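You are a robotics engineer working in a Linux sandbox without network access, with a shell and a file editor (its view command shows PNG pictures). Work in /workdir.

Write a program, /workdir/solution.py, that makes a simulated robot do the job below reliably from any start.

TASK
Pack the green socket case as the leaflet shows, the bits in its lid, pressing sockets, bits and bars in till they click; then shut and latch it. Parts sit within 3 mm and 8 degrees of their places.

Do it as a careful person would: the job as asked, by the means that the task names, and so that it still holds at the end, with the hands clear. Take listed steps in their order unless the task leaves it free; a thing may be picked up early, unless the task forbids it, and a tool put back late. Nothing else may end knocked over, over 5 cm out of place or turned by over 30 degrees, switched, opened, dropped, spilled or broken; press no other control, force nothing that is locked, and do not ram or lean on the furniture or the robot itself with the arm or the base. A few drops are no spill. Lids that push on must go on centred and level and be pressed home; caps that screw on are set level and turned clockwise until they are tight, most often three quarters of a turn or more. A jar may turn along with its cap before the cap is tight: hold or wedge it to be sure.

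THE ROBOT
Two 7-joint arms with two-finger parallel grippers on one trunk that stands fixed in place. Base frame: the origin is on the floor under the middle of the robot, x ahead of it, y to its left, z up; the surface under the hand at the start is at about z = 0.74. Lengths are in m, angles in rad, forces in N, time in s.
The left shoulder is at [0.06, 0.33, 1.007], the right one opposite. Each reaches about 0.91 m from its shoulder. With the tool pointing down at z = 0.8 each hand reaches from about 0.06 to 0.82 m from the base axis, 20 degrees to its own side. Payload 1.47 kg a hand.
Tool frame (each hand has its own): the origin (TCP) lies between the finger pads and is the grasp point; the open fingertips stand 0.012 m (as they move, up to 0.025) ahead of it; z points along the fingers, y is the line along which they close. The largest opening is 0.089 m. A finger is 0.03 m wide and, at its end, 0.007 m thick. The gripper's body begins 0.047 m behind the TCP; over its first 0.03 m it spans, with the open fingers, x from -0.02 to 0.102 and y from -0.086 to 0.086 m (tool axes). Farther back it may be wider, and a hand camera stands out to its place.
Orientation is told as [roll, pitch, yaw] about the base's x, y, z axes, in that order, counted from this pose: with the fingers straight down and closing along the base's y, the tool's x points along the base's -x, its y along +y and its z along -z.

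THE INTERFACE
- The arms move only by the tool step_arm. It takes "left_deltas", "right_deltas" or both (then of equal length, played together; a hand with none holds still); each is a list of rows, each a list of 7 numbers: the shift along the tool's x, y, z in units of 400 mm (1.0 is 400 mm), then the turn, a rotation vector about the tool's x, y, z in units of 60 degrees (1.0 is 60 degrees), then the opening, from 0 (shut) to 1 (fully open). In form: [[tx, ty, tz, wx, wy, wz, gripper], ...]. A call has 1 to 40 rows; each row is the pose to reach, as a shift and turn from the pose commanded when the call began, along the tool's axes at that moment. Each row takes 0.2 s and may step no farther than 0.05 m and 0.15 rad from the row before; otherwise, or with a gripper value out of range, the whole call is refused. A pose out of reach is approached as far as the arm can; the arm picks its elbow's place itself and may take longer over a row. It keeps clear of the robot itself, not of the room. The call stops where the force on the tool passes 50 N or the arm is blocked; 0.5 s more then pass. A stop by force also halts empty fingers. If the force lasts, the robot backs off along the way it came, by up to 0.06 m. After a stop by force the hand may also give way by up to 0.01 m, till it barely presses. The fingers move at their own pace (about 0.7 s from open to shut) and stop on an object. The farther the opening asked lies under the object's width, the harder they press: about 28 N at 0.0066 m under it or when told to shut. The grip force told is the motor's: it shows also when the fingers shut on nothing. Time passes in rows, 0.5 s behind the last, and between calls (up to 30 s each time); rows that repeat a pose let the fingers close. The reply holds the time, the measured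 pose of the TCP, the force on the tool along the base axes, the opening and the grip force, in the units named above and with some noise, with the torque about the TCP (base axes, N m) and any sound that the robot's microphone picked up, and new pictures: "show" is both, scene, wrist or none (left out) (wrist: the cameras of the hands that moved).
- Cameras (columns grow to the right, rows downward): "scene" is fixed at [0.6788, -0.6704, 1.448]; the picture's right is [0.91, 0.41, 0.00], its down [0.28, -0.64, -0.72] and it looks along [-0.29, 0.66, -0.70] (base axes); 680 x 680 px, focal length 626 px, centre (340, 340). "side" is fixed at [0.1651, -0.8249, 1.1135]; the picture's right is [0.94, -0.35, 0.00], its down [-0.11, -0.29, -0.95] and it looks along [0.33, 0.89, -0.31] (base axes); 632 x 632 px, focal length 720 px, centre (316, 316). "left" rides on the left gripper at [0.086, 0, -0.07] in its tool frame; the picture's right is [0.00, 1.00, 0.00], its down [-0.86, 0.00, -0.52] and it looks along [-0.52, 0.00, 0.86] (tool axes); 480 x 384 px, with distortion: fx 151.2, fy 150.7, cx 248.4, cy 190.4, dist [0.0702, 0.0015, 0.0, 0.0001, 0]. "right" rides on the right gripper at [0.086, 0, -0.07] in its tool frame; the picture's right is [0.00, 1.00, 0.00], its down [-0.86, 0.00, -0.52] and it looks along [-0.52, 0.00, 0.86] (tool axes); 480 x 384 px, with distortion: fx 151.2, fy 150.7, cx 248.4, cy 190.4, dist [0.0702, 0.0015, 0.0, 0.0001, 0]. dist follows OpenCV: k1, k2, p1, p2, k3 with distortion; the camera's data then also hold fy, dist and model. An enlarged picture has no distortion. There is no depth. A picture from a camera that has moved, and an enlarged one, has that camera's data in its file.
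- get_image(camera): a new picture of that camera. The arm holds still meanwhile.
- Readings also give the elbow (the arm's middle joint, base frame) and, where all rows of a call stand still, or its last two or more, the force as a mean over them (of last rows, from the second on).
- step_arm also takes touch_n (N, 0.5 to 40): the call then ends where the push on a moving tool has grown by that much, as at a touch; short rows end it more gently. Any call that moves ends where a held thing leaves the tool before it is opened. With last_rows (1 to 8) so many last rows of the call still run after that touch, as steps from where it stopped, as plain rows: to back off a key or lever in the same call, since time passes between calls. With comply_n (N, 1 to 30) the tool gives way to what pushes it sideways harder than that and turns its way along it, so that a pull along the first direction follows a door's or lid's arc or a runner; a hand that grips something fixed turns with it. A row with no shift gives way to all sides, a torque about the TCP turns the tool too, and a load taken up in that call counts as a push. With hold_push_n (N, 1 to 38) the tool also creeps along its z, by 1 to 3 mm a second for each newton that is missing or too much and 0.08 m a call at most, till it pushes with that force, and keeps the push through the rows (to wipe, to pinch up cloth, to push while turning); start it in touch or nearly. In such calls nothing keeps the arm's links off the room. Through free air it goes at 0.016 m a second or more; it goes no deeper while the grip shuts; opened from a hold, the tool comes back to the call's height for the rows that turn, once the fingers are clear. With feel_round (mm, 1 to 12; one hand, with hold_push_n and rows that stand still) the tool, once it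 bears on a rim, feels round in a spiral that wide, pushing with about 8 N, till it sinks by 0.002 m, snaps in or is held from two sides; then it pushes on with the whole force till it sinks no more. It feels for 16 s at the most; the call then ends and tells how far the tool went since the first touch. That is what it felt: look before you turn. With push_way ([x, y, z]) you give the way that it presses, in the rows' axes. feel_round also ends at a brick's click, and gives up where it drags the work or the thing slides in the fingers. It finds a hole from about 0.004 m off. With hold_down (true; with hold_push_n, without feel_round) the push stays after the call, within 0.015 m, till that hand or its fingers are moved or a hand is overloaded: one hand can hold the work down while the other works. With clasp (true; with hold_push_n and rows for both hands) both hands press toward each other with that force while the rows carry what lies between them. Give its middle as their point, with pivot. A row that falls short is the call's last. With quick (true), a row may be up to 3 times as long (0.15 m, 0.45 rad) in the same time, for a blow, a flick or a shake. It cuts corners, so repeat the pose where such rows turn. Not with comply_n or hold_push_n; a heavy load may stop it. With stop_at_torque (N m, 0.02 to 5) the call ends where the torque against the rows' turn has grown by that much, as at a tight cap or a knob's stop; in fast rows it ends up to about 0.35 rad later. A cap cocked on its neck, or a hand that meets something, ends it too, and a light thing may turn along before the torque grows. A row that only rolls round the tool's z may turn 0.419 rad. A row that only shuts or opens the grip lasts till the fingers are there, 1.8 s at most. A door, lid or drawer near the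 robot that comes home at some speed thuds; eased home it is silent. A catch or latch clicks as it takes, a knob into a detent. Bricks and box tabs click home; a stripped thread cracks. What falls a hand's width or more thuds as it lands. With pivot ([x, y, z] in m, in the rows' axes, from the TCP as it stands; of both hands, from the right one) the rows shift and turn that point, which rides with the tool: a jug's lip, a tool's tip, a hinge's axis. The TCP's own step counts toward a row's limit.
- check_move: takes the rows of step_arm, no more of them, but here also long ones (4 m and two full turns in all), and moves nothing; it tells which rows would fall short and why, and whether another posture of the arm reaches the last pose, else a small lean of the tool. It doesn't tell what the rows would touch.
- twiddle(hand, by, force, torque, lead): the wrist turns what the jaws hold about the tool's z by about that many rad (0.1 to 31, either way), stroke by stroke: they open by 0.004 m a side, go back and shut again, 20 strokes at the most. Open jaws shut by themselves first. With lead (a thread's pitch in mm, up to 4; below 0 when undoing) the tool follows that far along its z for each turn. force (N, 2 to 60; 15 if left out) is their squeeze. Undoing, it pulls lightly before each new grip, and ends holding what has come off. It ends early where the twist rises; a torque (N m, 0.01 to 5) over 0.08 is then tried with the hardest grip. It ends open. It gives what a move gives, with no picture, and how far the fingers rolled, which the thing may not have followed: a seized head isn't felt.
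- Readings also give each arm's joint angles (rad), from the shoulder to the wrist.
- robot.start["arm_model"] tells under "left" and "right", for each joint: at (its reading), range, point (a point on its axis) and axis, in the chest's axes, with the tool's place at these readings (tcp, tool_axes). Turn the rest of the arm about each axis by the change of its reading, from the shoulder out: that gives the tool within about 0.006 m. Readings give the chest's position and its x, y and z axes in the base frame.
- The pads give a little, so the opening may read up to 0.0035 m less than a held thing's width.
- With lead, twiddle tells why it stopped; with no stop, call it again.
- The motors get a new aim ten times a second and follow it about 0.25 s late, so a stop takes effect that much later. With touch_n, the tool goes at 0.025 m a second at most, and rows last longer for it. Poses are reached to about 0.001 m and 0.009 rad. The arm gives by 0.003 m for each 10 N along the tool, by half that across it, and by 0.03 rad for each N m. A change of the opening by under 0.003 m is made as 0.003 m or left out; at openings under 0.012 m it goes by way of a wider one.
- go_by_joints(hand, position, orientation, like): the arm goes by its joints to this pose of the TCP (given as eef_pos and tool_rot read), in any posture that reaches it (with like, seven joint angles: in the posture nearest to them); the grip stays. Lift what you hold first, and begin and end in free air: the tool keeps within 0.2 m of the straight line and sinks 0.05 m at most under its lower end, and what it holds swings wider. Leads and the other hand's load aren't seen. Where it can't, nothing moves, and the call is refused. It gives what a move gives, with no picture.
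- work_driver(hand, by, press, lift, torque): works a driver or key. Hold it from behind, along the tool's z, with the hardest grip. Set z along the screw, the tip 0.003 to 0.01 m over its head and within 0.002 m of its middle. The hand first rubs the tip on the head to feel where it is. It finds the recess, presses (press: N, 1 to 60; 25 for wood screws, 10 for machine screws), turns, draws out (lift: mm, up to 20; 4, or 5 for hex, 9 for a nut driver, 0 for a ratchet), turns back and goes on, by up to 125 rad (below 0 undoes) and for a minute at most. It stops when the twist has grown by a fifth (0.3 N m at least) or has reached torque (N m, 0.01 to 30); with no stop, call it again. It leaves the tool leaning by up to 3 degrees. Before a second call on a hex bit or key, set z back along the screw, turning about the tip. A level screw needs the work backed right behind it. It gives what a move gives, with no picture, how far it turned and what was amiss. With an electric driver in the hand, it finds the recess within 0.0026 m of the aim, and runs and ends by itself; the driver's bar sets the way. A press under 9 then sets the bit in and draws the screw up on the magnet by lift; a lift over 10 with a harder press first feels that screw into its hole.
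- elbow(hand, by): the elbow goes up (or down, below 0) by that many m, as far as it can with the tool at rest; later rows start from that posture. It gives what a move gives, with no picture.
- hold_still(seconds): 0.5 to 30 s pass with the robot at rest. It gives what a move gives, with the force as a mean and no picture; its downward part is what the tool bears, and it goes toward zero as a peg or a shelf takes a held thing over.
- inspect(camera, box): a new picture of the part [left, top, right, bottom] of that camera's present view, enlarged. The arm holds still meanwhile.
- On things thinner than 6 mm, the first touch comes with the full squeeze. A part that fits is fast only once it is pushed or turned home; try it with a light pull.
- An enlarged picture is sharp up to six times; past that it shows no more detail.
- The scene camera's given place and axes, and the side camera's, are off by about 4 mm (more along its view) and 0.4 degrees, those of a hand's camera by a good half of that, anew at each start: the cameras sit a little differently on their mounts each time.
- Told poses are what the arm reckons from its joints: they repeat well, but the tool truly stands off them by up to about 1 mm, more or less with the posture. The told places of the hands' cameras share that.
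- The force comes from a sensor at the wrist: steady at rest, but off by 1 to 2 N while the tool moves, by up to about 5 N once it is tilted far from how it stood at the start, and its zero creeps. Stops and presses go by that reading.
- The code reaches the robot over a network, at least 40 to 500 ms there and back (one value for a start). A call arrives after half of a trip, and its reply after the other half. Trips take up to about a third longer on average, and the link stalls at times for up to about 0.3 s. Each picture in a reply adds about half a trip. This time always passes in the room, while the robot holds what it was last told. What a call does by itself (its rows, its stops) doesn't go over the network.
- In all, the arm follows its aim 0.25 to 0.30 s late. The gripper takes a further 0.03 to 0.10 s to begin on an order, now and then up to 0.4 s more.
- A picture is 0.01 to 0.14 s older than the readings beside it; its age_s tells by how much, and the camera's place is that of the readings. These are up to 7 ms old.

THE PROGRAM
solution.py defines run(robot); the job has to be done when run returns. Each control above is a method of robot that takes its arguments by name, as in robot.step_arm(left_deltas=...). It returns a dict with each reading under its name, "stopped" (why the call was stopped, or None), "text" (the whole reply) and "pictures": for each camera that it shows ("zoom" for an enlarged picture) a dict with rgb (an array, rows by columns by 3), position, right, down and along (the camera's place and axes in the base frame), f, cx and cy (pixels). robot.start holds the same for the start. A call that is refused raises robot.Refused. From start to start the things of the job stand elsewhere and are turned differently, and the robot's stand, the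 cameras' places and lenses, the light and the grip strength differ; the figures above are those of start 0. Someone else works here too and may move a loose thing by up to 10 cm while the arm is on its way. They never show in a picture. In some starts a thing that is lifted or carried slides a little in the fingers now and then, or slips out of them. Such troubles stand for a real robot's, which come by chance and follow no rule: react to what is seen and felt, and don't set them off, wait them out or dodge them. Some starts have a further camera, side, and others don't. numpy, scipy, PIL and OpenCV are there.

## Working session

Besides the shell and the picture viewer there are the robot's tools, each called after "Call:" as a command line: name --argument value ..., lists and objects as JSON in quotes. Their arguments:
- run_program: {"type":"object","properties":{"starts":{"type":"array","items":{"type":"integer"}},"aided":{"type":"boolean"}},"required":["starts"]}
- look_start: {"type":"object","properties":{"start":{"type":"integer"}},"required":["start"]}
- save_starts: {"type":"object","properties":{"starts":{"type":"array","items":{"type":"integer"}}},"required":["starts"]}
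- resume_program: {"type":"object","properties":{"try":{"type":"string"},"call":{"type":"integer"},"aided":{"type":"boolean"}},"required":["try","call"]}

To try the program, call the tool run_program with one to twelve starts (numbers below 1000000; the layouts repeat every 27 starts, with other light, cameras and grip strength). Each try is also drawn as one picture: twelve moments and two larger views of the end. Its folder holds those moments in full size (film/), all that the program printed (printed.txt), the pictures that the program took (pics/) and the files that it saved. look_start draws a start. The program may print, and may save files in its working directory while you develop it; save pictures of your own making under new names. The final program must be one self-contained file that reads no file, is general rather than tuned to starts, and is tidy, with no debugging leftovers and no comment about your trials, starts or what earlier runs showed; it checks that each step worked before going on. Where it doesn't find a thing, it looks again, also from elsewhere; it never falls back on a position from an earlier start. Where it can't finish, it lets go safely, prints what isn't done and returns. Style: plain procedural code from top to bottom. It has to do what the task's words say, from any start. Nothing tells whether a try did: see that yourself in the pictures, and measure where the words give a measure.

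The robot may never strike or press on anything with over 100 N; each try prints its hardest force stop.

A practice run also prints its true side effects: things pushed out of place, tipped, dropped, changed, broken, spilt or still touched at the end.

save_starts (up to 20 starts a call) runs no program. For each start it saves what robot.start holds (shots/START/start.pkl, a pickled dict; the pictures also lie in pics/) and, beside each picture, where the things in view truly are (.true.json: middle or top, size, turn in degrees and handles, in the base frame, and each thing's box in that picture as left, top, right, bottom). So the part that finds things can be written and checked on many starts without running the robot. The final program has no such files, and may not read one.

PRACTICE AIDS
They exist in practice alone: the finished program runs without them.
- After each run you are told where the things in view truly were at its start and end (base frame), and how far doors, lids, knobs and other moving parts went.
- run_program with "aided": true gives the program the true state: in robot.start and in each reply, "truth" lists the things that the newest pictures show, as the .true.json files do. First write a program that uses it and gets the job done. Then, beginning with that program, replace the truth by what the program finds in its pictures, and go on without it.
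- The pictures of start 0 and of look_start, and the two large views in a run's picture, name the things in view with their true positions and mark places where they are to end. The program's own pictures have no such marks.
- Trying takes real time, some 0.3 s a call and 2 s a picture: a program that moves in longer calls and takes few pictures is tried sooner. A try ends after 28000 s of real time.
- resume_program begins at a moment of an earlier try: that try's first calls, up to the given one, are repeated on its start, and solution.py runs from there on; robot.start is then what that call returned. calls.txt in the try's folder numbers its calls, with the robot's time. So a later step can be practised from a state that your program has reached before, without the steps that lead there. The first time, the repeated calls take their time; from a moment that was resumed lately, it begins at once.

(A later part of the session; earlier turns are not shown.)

View /workdir/tmp/c1.png

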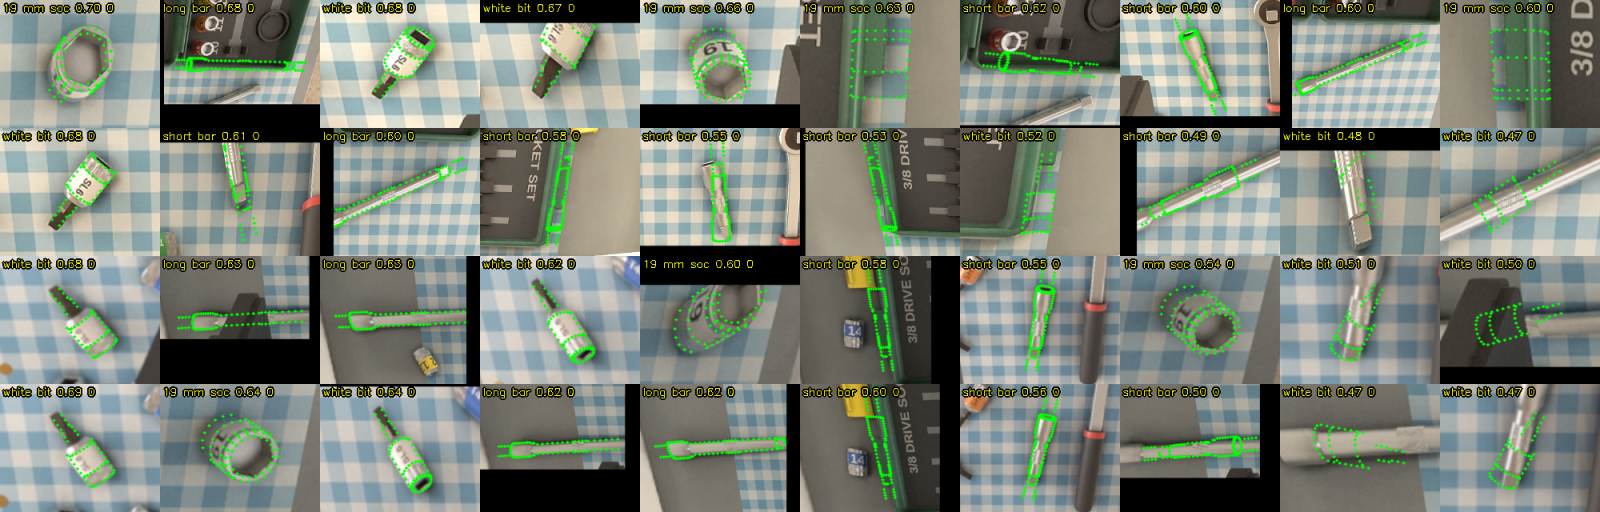

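```bash
cd /workdir && ls && wc -l src/*.py && cat src/10_geometry.py src/20_arm.py
```

```text
build.py
dev
exp
pics
runs
shots
solution.py
src
start0
tmp
   92 src/10_geometry.py
  115 src/20_arm.py
  112 src/30_pictures.py
  112 src/35_fit.py
  149 src/40_things.py
  183 src/45_finding.py
  211 src/50_clear.py
  129 src/55_looking.py
  162 src/60_planning.py
  127 src/70_handling.py
  142 src/75_seating.py
  170 src/80_closing.py
   96 src/90_main.py
 1800 total
"""Pack the socket case, then shut and latch it."""
import itertools
import time  #dev

import cv2
import numpy as np
from scipy import ndimage, optimize
from scipy.spatial.transform import Rotation

MM = 0.001
DEG = np.pi / 180
HANDS = ("left", "right")


class Setback(Exception):
    """A step did not work out; the caller looks again and starts it anew."""


# ---------------------------------------------------------------- geometry

UP = np.array([0.0, 0.0, 1.0])
DOWN = np.diag([-1.0, 1.0, -1.0, 1.0])


def shift(x=0.0, y=0.0, z=0.0):
    pose = np.eye(4)
    pose[:3, 3] = x, y, z
    return pose


def turn(x=0.0, y=0.0, z=0.0):
    pose = np.eye(4)
    pose[:3, :3] = cv2.Rodrigues(np.array([x, y, z], float))[0]
    return pose


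def inverse(pose):
    return np.linalg.inv(pose)


def moved_to(pose, position):
    return shift(*(position - pose[:3, 3])) @ pose


def apply(pose, points):
    return np.asarray(points, float) @ pose[:3, :3].T + pose[:3, 3]


def rotation_vector(pose):
    return Rotation.from_matrix(pose[..., :3, :3]).as_rotvec()


def norm(vectors):
    return np.linalg.norm(vectors, axis=-1)


def unit(vectors):
    return vectors / np.maximum(norm(vectors), 1e-12)[..., None]


def wrap(angle):
    return (angle + np.pi) % (2 * np.pi) - np.pi


def heading(vector):
    return np.arctan2(vector[1], vector[0])


def gap(a, b):
    """Distance and angle between two poses."""
    cosine = (np.sum(a[:3, :3] * b[:3, :3]) - 1) / 2
    return norm(a[:3, 3] - b[:3, 3]), np.arccos(np.clip(cosine, -1, 1))


def tool_pose(position, yaw, lean=(0.0, 0.0)):
    return shift(*position) @ turn(z=yaw) @ turn(lean[0], lean[1]) @ DOWN


def yaw_and_lean(pose):
    upright = pose @ DOWN
    yaw = np.arctan2(upright[1, 0] - upright[0, 1], upright[0, 0] + upright[1, 1])
    return yaw, rotation_vector(turn(z=-yaw) @ upright)[:2]


def line(start, end, pace=0.04, winding=0):
    """Tool poses from start to end, a row apart; winding adds whole turns about the vertical."""
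    (yaw0, lean0), (yaw1, lean1) = yaw_and_lean(start), yaw_and_lean(end)
    sweep = wrap(yaw1 - yaw0) + 2 * np.pi * winding
    way = end[:3, 3] - start[:3, 3]
    rows = int(np.ceil(max(norm(way) / pace, np.hypot(sweep, 1.3 * norm(lean1 - lean0)) / 0.135, 1)))
    return [tool_pose(start[:3, 3] + t * way, yaw0 + t * sweep, lean0 + t * (lean1 - lean0))
            for t in np.arange(1, rows + 1) / rows]


# ---------------------------------------------------------------- the arms

FULL_OPENING = 0.089


def tip_reach(opening):
    """How far the fingertips stand ahead of the TCP; they swing on links 55 mm long."""
    return np.sqrt(0.055 ** 2 - (opening / 2 - 0.009) ** 2) - 0.030


def listen(job, reply):
    sounds = " ".join(row for row in reply["text"].split("\n") if row.startswith("heard"))
    job["clicked"] |= "snap" in sounds or "click" in sounds


def note_readings(job, reply):
    for hand in HANDS:
        arm = job[hand]
        pose = shift(*reply[hand + "_eef_pos"])
        pose[:3, :3] = Rotation.from_euler("xyz", reply[hand + "_tool_rot"]).as_matrix()
        arm["pose"] = pose @ DOWN
        arm["joints"] = np.array(reply[hand + "_joint angles"], float)
        arm["force"] = np.array(reply[hand + "_ft_force"], float)
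        arm["width"] = float(reply[hand + "_gripper_width"])


def forward(arm, joints):
    """Tool poses, joint places and joint axes for a batch of joint angles."""
    model = arm["model"]
    rotation = np.tile(arm["chest"][:3, :3], (len(joints), 1, 1))
    offset = np.tile(arm["chest"][:3, 3], (len(joints), 1))
    places, axes = [], []
    for point, axis, angle in zip(model["point"], unit(model["axis"]), (joints - model["at"]).T):
        places.append(rotation @ point + offset)
        axes.append(rotation @ axis)
        rotation = rotation @ Rotation.from_rotvec(angle[:, None] * axis).as_matrix()
        offset = places[-1] - rotation @ point
    poses = np.tile(np.eye(4), (len(joints), 1, 1))
    poses[:, :3, :3] = rotation @ model["tool_axes"].T
    poses[:, :3, 3] = rotation @ model["tcp"] + offset
    return poses, np.stack(places, 1), np.stack(axes, 1)


def solve_joints(arm, joints, goals, rounds):
    """Least-motion inverse kinematics: the joints, what is left of the error, and the joint places."""
    for _ in range(rounds + 1):
        poses, places, axes = forward(arm, joints)
        error = np.hstack([goals[:, :3, 3] - poses[:, :3, 3],
                           0.3 * rotation_vector(goals[:, :3, :3] @ poses[:, :3, :3].transpose(0, 2, 1))])
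        if norm(error).max() < 0.5 * MM:
            break
        columns = np.concatenate([np.cross(axes, poses[:, None, :3, 3] - places), 0.3 * axes], 2)
        square = columns.transpose(0, 2, 1) @ columns + 1e-4 * np.eye(6)
        step = (columns @ np.linalg.solve(square, error[..., None]))[..., 0]
        joints = joints + step / np.maximum(np.abs(step).max(1, keepdims=True) / 0.4, 1)
    return joints, norm(error), places


def easy_postures(arm, goals):
    """The elbow-up joints for each goal, reached from a posture that faces it."""
    model = arm["model"]
    outward = goals[:, :3, 3] - 0.25 * goals[:, :3, 2] - apply(arm["chest"], model["point"][0])
    bearing = heading(outward.T)
    upright = goals @ DOWN
    yaw = np.arctan2(upright[:, 1, 0] - upright[:, 0, 1], upright[:, 0, 0] + upright[:, 1, 1])
    sense = np.sign(model["axis"][0][2])
    seeds = np.tile([0.0, 0.2, 0.0, 1.9, 0.0, 1.04, 0.0], (len(goals), 1))
    seeds[:, 0] = sense * bearing
    seeds[:, 6] = sense * wrap(bearing - yaw + np.pi)
    joints, error, places = solve_joints(arm, seeds, goals, 14)
    joints[:, 6] = wrap(joints[:, 6])
    return joints, error, places


def slack(arm, joints, error):
    """How far postures are from the joints' ends and from a stretched elbow, in rad; below 0 if out of reach."""
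    low, high = arm["model"]["range"].T
    room = np.minimum(joints - low, high - joints)
    room[:, 3] = np.minimum(joints[:, 3] - 0.45, 2 * (high[3] - joints[:, 3]) + 0.05)
    return np.where(error < 2 * MM, room.min(1), -1.0)


def row_to(arm, pose):
    change = inverse(arm["aim"]) @ pose
    return [*map(float, change[:3, 3] / 0.4), *map(float, rotation_vector(change) / (60 * DEG)),
            arm["opening"] / FULL_OPENING]


def play(job, hand, poses, opening=None, **options):
    """Send the tool through the poses, a row each. Returns why it stopped, or None."""
    arm = job[hand]
    if opening is not None:
        arm["opening"] = float(np.clip(opening, 0, FULL_OPENING))
    for first in range(0, len(poses), 40):
        rows = [row_to(arm, pose) for pose in poses[first:first + 40]]
        reply = job["robot"].step_arm(**{hand + "_deltas": rows}, **options)
        note_readings(job, reply)
        listen(job, reply)
        arm["aim"] = poses[first + len(rows) - 1]
        distance, angle = gap(arm["aim"], arm["pose"])
        log_move(job, hand, reply, len(rows), options)  #dev
        if reply["stopped"] or (distance - 1.2 * MM * norm(arm["force"]) > 6 * MM) or angle > 0.1:
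            arm["aim"] = arm["pose"] if angle > 0.02 else moved_to(arm["aim"], arm["pose"][:3, 3])
            return reply["stopped"] or "the arm fell short"
    return None


def give(arm, direction):
    """Where to aim, per metre of over-travel, so that the springy arm pushes purely along the direction."""
    poses, places, axes = forward(arm, arm["joints"][None])
    columns = np.cross(axes[0], apply(poses[0], [0, 0, 0.025]) - places[0])
    way = columns.T @ columns @ direction
    return 0.3 * direction + 0.7 * way / (way @ direction)
```

```bash
cd /workdir && cat src/30_pictures.py src/35_fit.py
```

```text
# ---------------------------------------------------------------- pictures

WHITE = np.array([1.03, 1.0, 0.905], np.float32)
# Two mixes of red, green and blue in which the checks of the tablecloth cancel out.
UNCHECKED = np.array([[-0.548, 0.458, 1.090], [-0.624, 1.619, -0.995]], np.float32)
# Middle of the hue and its half width in degrees, and the least saturation.
HUES = {"red": (3, 8, 0.42), "orange": (21, 8, 0.50), "yellow": (50, 11, 0.42), "green": (122, 12, 0.38),
        "blue": (226, 10, 0.38), "purple": (275, 16, 0.30), "pink": (339, 12, 0.22),
        "shell": (146, 18, 0.20), "cloth": (204, 12, 0.12), "floor": (28, 12, 0.16)}
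LAYERS = ["edge", *HUES, "white", "dark", "busy"]
EDGE_BINS = 8


def camera_pose(picture):
    pose = shift(*picture["position"])
    axes = np.stack([picture["right"], picture["down"], picture["along"]], 1)
    pose[:3, :3] = Rotation.from_matrix(axes).as_matrix()
    return pose


def ring(centre, radius, count=12):
    angles = np.arange(count) * 2 * np.pi / count
    return np.asarray(centre) + radius * np.stack([np.cos(angles), np.sin(angles), 0 * angles], 1)


def photograph(job, hand, points):
    """An enlarged picture of the points, taken by the hand's camera."""
    arm = job[hand]
    lens = arm["lens"]
    seen = apply(inverse(arm["pose"] @ arm["mount"]), points)
    flat = np.clip(seen[:, :2] / np.maximum(seen[:, 2:], 0.02), -2, 2)
    square = (flat ** 2).sum(1, keepdims=True)
    flat *= 1 + lens["dist"][0] * square + lens["dist"][1] * square ** 2
    pixels = flat * [lens["f"], lens["fy"]] + [lens["cx"], lens["cy"]]
    size = np.array(lens["rgb"].shape[1::-1])
    half = size / 2 * np.clip((np.ptp(pixels, axis=0) / size).max(), 1 / 6, 0.8)
    middle = np.clip((pixels.min(0) + pixels.max(0)) / 2, half, size - half)
    box = [int(round(side)) for side in (*(middle - half), *(middle + half))]
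    reply = job["robot"].inspect(camera=hand, box=box)
    listen(job, reply)
    picture = reply["pictures"]["zoom"]
    arm["pose"] = camera_pose(picture) @ inverse(arm["mount"])
    return {"rgb": np.asarray(picture["rgb"]), "f": picture["f"], "centre": np.array([picture["cx"], picture["cy"]]),
            "camera": shift(*arm["pose"][:3, :3] @ arm["mount_error"]) @ camera_pose(picture),
            "tool": arm["pose"], "width": arm["width"], "layers": {}}


def project(view, points):
    """Pixel places and depths of the points."""
    seen = (points - view["camera"][:3, 3]) @ view["camera"][:3, :3]
    depth = np.maximum(seen[..., 2], 0.01)
    return seen[..., :2] * (view["f"] / depth)[..., None] + (view["centre"] - 0.5), depth


def ramp(value, low, high):
    return np.clip((value - low) / (high - low), 0, 1)


def develop(view):
    """Colours, and edges other than those of the cloth's pattern."""
    soft = cv2.GaussianBlur(view["rgb"] / WHITE, (0, 0), 1.0)
    mixes = soft @ UNCHECKED.T
    level = cv2.GaussianBlur(soft.max(2), (0, 0), 3) + 25
    slopes = np.stack([cv2.Sobel(mixes, -1, 1, 0), cv2.Sobel(mixes, -1, 0, 1)], -1)
    strength = norm(slopes)
    slope = np.where(strength[..., :1] > strength[..., 1:], slopes[:, :, 0], slopes[:, :, 1]) / level[..., None]
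    across, down = (np.ascontiguousarray(1000 * part, np.int16) for part in np.moveaxis(slope, 2, 0))
    view["layers"].update(hsv=cv2.cvtColor(soft, cv2.COLOR_RGB2HSV), plain=mixes[..., 0], slope=slope,
                          lines=cv2.Canny(across, down, 170, 300, L2gradient=True) > 0)


def layer(view, name):
    """For "edge", the distance to the nearest edge of each direction; else how well each pixel fits the name."""
    layers = view["layers"]
    if not layers:
        develop(view)
    if name not in layers:
        hue, saturation, value = np.moveaxis(layers["hsv"], 2, 0)
        if name == "edge":
            direction = np.arctan2(layers["slope"][..., 0], -layers["slope"][..., 1])
            near = [np.abs(wrap(2 * direction - 2 * np.pi * i / EDGE_BINS)) < 48 * DEG for i in range(EDGE_BINS)]
            layers[name] = np.stack([cv2.distanceTransform(np.uint8(~(layers["lines"] & chosen)), cv2.DIST_L2, 5)
                                     for chosen in near])
        elif name == "white":
            layers[name] = ramp(saturation, 0.3, 0.2) * (1 - layer(view, "dark"))
        elif name == "dark":
            brightest = cv2.blur(cv2.dilate(value, np.ones((61, 61), np.uint8)), (61, 61))
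            layers[name] = ramp(value / brightest, 0.55, 0.35)
        elif name == "busy":
            plain = np.uint8(np.clip(layers["plain"], 0, 255))
            ground = cv2.medianBlur(plain, 101)
            contrast = cv2.blur(cv2.absdiff(plain, ground) / (np.float32(ground) + 20), (9, 9))
            texture = cv2.blur(np.float32(layers["lines"]), (31, 31))
            layers[name] = ramp(contrast, 0.04, 0.12) * ramp(texture, 0.04, 0.07) * (1 - layer(view, "cloth"))
        else:
            middle, half, least = HUES[name]
            off = np.abs((hue - middle + 180) % 360 - 180)
            layers[name] = ramp(off, half + 2, half - 2) * ramp(saturation, least - 0.06, least + 0.06)
            layers[name] *= ramp(value, 20, 35)
    return layers[name]


def clear_pixels(view, solids):
    """The pixels that none of the solids, given by their corners, cover."""
    clear = np.zeros(view["rgb"].shape[:2], np.uint8)
    clear[3:-3, 3:-3] = 1
    for corners in solids:
        hull = cv2.convexHull(np.int32(np.clip(project(view, corners)[0], -9000, 9000)))
        cv2.fillConvexPoly(clear, hull, 0)
    return clear > 0


# ---------------------------------------------------------------- fitting models to pictures
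# A model is a table of marks. Each has a place, the direction of its edge, the direction from which it can be
# seen, a radius by which it lies out on a round body's outline, the layer that it is to match, and a weight.

def marks(points, weight, match="edge", along=(1, 0, 0), facing=(0, 0, 0), radius=0.0):
    table = np.zeros((len(points), 12))
    table[:, :3], table[:, 3:6], table[:, 6:9] = np.asarray(points) * MM, unit(np.asarray(along, float)), facing
    table[:, 9:] = radius * MM, LAYERS.index(match), weight / len(points)
    return table


def stroke(start, end, weight, count=6, facing=(0, 0, 0)):
    return marks(np.linspace(start, end, 2 * count + 1)[1::2], weight, "edge", np.subtract(end, start), facing)


def circle(centre, radius, weight, count=16):
    spokes = ring(0, 1, count)
    return marks(centre + radius * spokes, weight, along=np.cross(spokes, (0, 0, 1)))


def frame(x0, x1, y0, y1, z, weight, count=3):
    corners = [(x0, y0, z), (x1, y0, z), (x1, y1, z), (x0, y1, z)]
    return np.vstack([stroke(corners[i - 1], corners[i], weight / 4, count) for i in range(4)])


def patch(xs, ys, z, weight, match):
    return marks(list(itertools.product(xs, ys, [z])), weight, match)


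def flanks(x0, x1, radius, weight, match="edge", count=8):
    """Both outlines of a cylinder that lies along x."""
    axis = np.linspace((x0, 0, 0), (x1, 0, 0), count)
    return np.vstack([marks(axis, weight / 2, match, radius=side * radius) for side in (1, -1)])


def hoop(x, radius, weight, match="edge", face=0, count=20):
    """A circle round x: on the cylinder's side, or on the end face that looks toward face * x."""
    spokes = np.roll(ring(0, 1, count), 1, axis=1)
    return marks((x, 0, 0) + radius * spokes, weight, match, np.cross(spokes, (1, 0, 0)),
                 (face, 0, 0) if face else spokes)


def pixel_index(view, pixels):
    rows, columns = view["rgb"].shape[:2]
    whole = (pixels + 0.5).astype(int)
    return np.clip(whole[..., 1], 0, rows - 1) * columns + np.clip(whole[..., 0], 0, columns - 1)


def aspect(view, clear, model, poses):
    """For each pose: where the marks lie on the body, which face the camera, which show, and their edges' bins."""
    rotations, places = poses[:, :3, :3], poses[:, None, :3, 3]
    to_eye = (view["camera"][:3, 3] - places) @ rotations - model[:, :3]
    sideways = np.cross(model[:, 3:6], to_eye)
    points = model[:, :3] + sideways * (model[:, 9] / np.sqrt(np.maximum(norm(sideways) ** 2 - model[:, 9] ** 2,
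                                                                         1e-6)))[..., None]
    pixels = project(view, points @ rotations.transpose(0, 2, 1) + places)[0]
    ahead = project(view, (points + MM * model[:, 3:6]) @ rotations.transpose(0, 2, 1) + places)[0] - pixels
    bins = np.round(np.arctan2(ahead[..., 1], ahead[..., 0]) / np.pi * EDGE_BINS).astype(int) % EDGE_BINS
    turned_to_eye = (unit(to_eye) * model[:, 6:9]).sum(-1) >= 0.2 * norm(model[:, 6:9])
    return points, turned_to_eye, turned_to_eye & clear.ravel()[pixel_index(view, pixels)], bins


def agreement(views, clears, model, poses, tolerance, share):
    """How well the poses, in groups that lie near their first, match the views: about 0 to 1."""
    total, possible = 0.0, 0.03 * np.abs(model[:, 11]).sum()
    for view, clear in zip(views, clears):
        points, facing, shown, bins = aspect(view, clear, model, poses[:, 0])
        pixels, depth = project(view, points[:, None] @ poses[..., :3, :3].swapaxes(2, 3) + poses[..., None, :3, 3])
        index = pixel_index(view, pixels)
        weights = (shown * model[:, 11])[:, None]
        possible = possible + np.maximum(weights, 0).sum(-1)
        for number in np.unique(model[:, 10]).astype(int):
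            chosen = model[:, 10] == number
            values = layer(view, LAYERS[number]).ravel()
            if number == 0:
                distance = values[index[..., chosen] + clear.size * bins[:, None, chosen]]
                match = 1 / (1 + (distance / (0.7 + tolerance * view["f"] / depth[:, :1, chosen])) ** 2)
            else:
                match = values[index[..., chosen]]
            total = total + (match * weights[..., chosen]).sum(-1)
    return total / np.maximum(possible, share * (facing @ np.maximum(model[:, 11], 0))[:, None])


def fit(views, model, guesses, spread, axes=np.eye(4), hidden=(), rounds=12, share=0.0):
    """The pose near one of the guesses that matches the views best, and its agreement.

    spread tells how far it may lie from a guess: three shifts in mm and three turns in degrees along the axes.
    hidden lists solids that stand before the thing; share is how much of it has to show for a full score."""
    random = np.random.default_rng(0)
    clears = [clear_pixels(view, hidden) for view in views]
    guesses = np.reshape(guesses, (-1, 4, 4))
    scale = np.array(spread) * np.repeat([MM, DEG], 3)
    offsets = np.zeros((len(guesses), 6))
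    reach = max(scale[:3].max(), MM)
    for step in np.geomspace(1, 0.12 * MM / reach, rounds):
        tries = random.normal(size=(len(guesses), 48 if len(guesses) > 4 else 160, 6)) * step * (scale > 0)
        tries *= random.uniform(size=(*tries.shape[:2], 1)) * 1.2 + 0.2
        tries[:, 0] = 0
        tries += offsets[:, None]
        changes = (tries * scale).reshape(-1, 2, 3) @ axes[:3, :3].T
        poses = np.repeat(guesses, tries.shape[1], axis=0)
        poses[:, :3, 3] += changes[:, 0]
        poses[:, :3, :3] = Rotation.from_rotvec(changes[:, 1]).as_matrix() @ poses[:, :3, :3]
        poses = poses.reshape(len(guesses), -1, 4, 4)
        scores = agreement(views, clears, model, poses, 0.25 * MM + 0.4 * step * reach, share)
        scores -= 0.002 * norm(tries) ** 2
        best = scores.argmax(1)
        kept = np.argsort(-scores.max(1))[:max(2, int(0.7 * len(guesses)))]
        guesses, offsets = guesses[kept], tries[kept, best[kept]]
    return poses[kept[0], best[kept[0]]], scores.max()
```

```bash
cd /workdir && cat src/40_things.py
```

```text
# ---------------------------------------------------------------- the things of the job, in mm
# A part's x runs along it: toward a socket's hexagon, a bit's or bar's tip, the ratchet's handle.
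# The case's origin is on the table under the middle of its tray, with x toward the hinge.

SOCKETS = [(10, "red", 17), (11, "orange", 18), (12, "yellow", 18.5), (13, "green", 19),
           (14, "blue", 20.5), (15, "purple", 22), (17, "pink", 24), (19, "white", 26)]
BITS = ["red", "orange", "yellow", "green", "blue", "purple", "white"]
PEGS = [110.1, 79.85, 49.3, 18.4, -12.55, -43.9, -75.4, -107.2]
BIT_CLIPS = [105, 70, 35, 0, -35, -70, -105]


def band(x0, x1, radius, colour):
    rims = [hoop(x0, radius, 2), hoop(x1, radius, 2)]
    if colour == "white":
        return np.vstack([*rims, hoop((x0 + x1) / 2, radius, 2, colour),
                          *[flanks(x0, x1, 0.6 * radius, -2, stray, 4) for stray in ("cloth", "shell")]])
    inside = [hoop(x, radius, 1.5, colour, count=12) for x in (x0 + 1, (x0 + x1) / 2, x1 - 1)]
    beside = [hoop(x, radius, -1.5, colour, count=12) for x in (x0 - 1.2, x1 + 1.2)]
    return np.vstack([*rims, *inside, *beside, flanks(x0, x1, radius + 1.2, -2, colour, 4)])


def socket_model(size, colour, radius):
    return np.vstack([flanks(-14, 14, radius, 3), band(-3, 10.7, radius, colour),
                      hoop(-14.3, radius, 1), hoop(14.3, radius, 1),
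                      hoop(-15, radius - 0.6, 1, face=-1), hoop(15, radius - 0.6, 1.5, face=1),
                      hoop(-15, 3, 0.5, "dark", -1, 6), hoop(-15, 5.2, 0.7, face=-1),
                      hoop(15, 0.53 * size, 0.7, face=1)])


def bit_model(colour):
    return np.vstack([flanks(-24, 0, 8.6, 3), band(-16, -1, 8.6, colour), hoop(-24.3, 8.5, 1.5),
                      hoop(-25, 7.9, 0.5, face=-1), hoop(-25, 3, 0.3, "dark", -1, 6),
                      flanks(7, 13, 3.6, 0.7, count=3), flanks(15, 22, 2.7, 0.7, count=3),
                      flanks(8, 23, 1, 1.5, "dark", 5), flanks(12, 23, 7, -0.7, "dark", 3)])


def bar_model(length):
    end = length / 2
    outline = [flanks(1 - end, 19 - end, 8.5, 2.5), flanks(22 - end, 24 - end, 7.2, 0.7, count=2),
               flanks(28 - end, -5, 5.7, 1.5), flanks(-2, 11, 6.3, 0.7, count=4), flanks(14, end - 12, 5.7, 1.5),
               flanks(end - 9, end - 1, 4.9, 0.7, count=3)]
    ends = [hoop(0.7 - end, 8.5, 1.5), hoop(-end, 7.9, 0.5, face=-1), hoop(-end, 3, 0.3, "dark", -1, 6),
            hoop(end - 11, 5.7, 0.7, count=12), stroke((end, -3, 4), (end, 3, 4), 0.5, 3)]
    not_there = [flanks(-end, end, 1.5, -2, "dark"), flanks(-end, end, 1.5, -2, "cloth"),
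                 flanks(end + 7, end + 18, 5.7, -1, count=4), flanks(-end - 18, -end - 7, 5.7, -1, count=4)]
    return np.vstack(outline + ends + not_there)


def ratchet_model():
    handle = np.vstack([flanks(22, 92, 9.7, 2, count=10), flanks(22, 92, 5, 1, "dark"), hoop(14.5, 10.4, 2, "red"),
                        hoop(11.4, 10.4, 1.5), hoop(17.9, 10.4, 1.5)])
    handle[:, 2] -= 3.3 * MM
    return np.vstack([handle, circle((-85.5, 0, 3), 15.7, 1.5), circle((-85.5, 0, 3.5), 11.7, 2),
                      marks(ring((-85.5, 0, 3.5), 9.5), 1, "dark"),
                      *[stroke((-55, y, -1), (8, y, -1), 0.7, 10) for y in (-5.7, 5.7)]])


def case_model():
    rows = [patch(np.linspace(-55, 215, 10), (-133, 133), 27, 1, "shell"),
            patch((-72, 72, 84, 228), np.linspace(-110, 110, 6), 27, 1, "shell")]
    for y, colour in zip(BIT_CLIPS, BITS):
        rows += [frame(99.7, 119.7, y - 15, y + 15, 5, 1.5), frame(157, 181, y - 3.7, y + 3.7, 5, 0.7, 2),
                 patch((101.5, 118), (y - 10, y + 10), 5, 0.7, colour)]
    for y, (_, colour, width) in zip(PEGS, SOCKETS):
        rows += [circle((47, y, 5), width / 2 + 1.6, 1.5), marks(ring((47, y, 5), width / 2 - 0.5, 6), 0.7, colour)]
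    for x, half, y0, y1 in [(-3, 5.7, 95, 5), (-3, 5.7, -70, -90), (-47, 6.2, 55, -15), (-47, 10.2, -23, -80)]:
        rows += [stroke((x + side, y0, 5), (x + side, y1, 5), 0.5) for side in (half, -half)]
    for x, y in [(-3, -28.2), (-3, -44.3), (-3, -119.6), (-47, -108.1)]:
        rows += [stroke((x - 4, y, 5), (x + 4, y, 5), 0.3, 2)]
    for side, (inset, z) in itertools.product((1, -1), [(1.1, 27), (9.5, 5)]):
        x, y = 78 + side * (153 - inset), side * (136 - inset)
        rows += [stroke((middle - 50, y, z), (middle + 50, y, z), 0.4, 6, (0, -side, 0)) for middle in (0, 156)]
        if x < 0 or z == 5:
            rows += [stroke((x, -110, z), (x, 110, z), 0.8, 12, (-side, 0, 0))]
    return np.vstack(rows)


def shut_case_model():
    rows = [patch(np.linspace(-68, 68, 5), (-129, -115, 115, 129), 54, 2, "shell")]
    for side in (1, -1):
        rows += [stroke((-55, side * 135, 54), (55, side * 135, 54), 2, 12),
                 stroke((side * 74, -115, 54), (side * 74, 115, 54), 4, 24)]
    return np.vstack(rows)


def finger_model(opening):
    tip, rows = tip_reach(opening) / MM, []
    for side in (1, -1):
        pad, plate, back = side * (opening / MM / 2 + np.array([0, 2, 6.2]))
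        rows += [stroke((-15, pad, tip - 30), (-15, pad, tip - 6), 1, 10),
                 stroke((-10, pad, tip - 1), (10, pad, tip - 1), 1, 10),
                 stroke((16, back, tip - 16), (16, back, tip - 5), 1, 10),
                 stroke((15, plate, tip - 1.4), (15, back, tip - 1.4), 0.7)]
    return np.vstack(rows)


def new_part(name, kind, colour, model, length, width, rest, seat, facing, slope=0.0):
    """rest and slope tell how it lies on the table, seat and facing how it sits in the case."""
    return {"name": name, "kind": kind, "colour": colour, "model": model, "length": length * MM, "width": width * MM,
            "rest": shift(z=rest * MM) @ turn(y=slope * DEG), "seat": shift(*np.multiply(seat, MM)) @ facing,
            "pose": None, "seated": False, "failed grips": [], "not at": []}


def leaflet_parts():
    """The parts in the order in which the leaflet packs them."""
    upright, rightward = turn(y=-90 * DEG), turn(z=-90 * DEG)
    parts = [new_part(f"{size} mm socket", "socket", colour, socket_model(size, colour, width / 2),
                      30, width, width / 2, (47, y, 20), upright) for (size, colour, width), y in zip(SOCKETS, PEGS)]
    parts += [new_part("long bar", "bar", "white", bar_model(150), 150, 17, 7.25, (-3, 47, 16), rightward, 1.3),
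              new_part("short bar", "bar", "white", bar_model(75), 75, 17, 7.45, (-3, -82.1, 16), rightward, 3.5),
              new_part("ratchet", "ratchet", "red", ratchet_model(), 203, 26, 13, (-47, -6, 19), rightward)]
    return parts + [new_part(f"{colour} bit", "bit", colour, bit_model(colour), 50, 17.3, 8.6, (156, y, 17), np.eye(4))
                    for colour, y in zip(BITS, BIT_CLIPS)]


def box_corners(low, high):
    return np.array(list(itertools.product(*zip(low, high)))) * MM


def finger_solids(view):
    """The fingers that stand in a view, by their corners."""
    tip, half = tip_reach(view["width"]) / MM, view["width"] / MM / 2
    boxes = [box_corners((-17, half - 1, tip - 45), (17, half + 7.5, tip + 1)),
             box_corners((-9, half, tip - 60), (9, half + 15, tip - 6))]
    return [apply(view["tool"], corners * (1, side, 1)) for corners in boxes for side in (1, -1)]


def part_solid(part, pose, margin=1.5):
    """The corners of a prism round the part."""
    spokes = np.roll(ring(0, part["width"] / 2 + margin * MM), 1, axis=1)
    end = np.array([part["length"] / 2 + margin * MM, 0, 0])
    return apply(pose, np.vstack([spokes - end, spokes + end]))


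def known_solids(job, margin=5):
    return [part_solid(part, part["pose"], margin) for part in job["parts"] if part["pose"] is not None]


def lies_in(case, point):
    x, y, _ = apply(inverse(case), point)
    return -0.075 < x < 0.232 and abs(y) < 0.136


def case_solids(case):
    """The open case and its latch flap, by their corners."""
    return [apply(case, box_corners((-76, -137, 0), (234, 137, 28))),
            apply(case, box_corners((234, -25, 20), (266, 25, 34)))]
```

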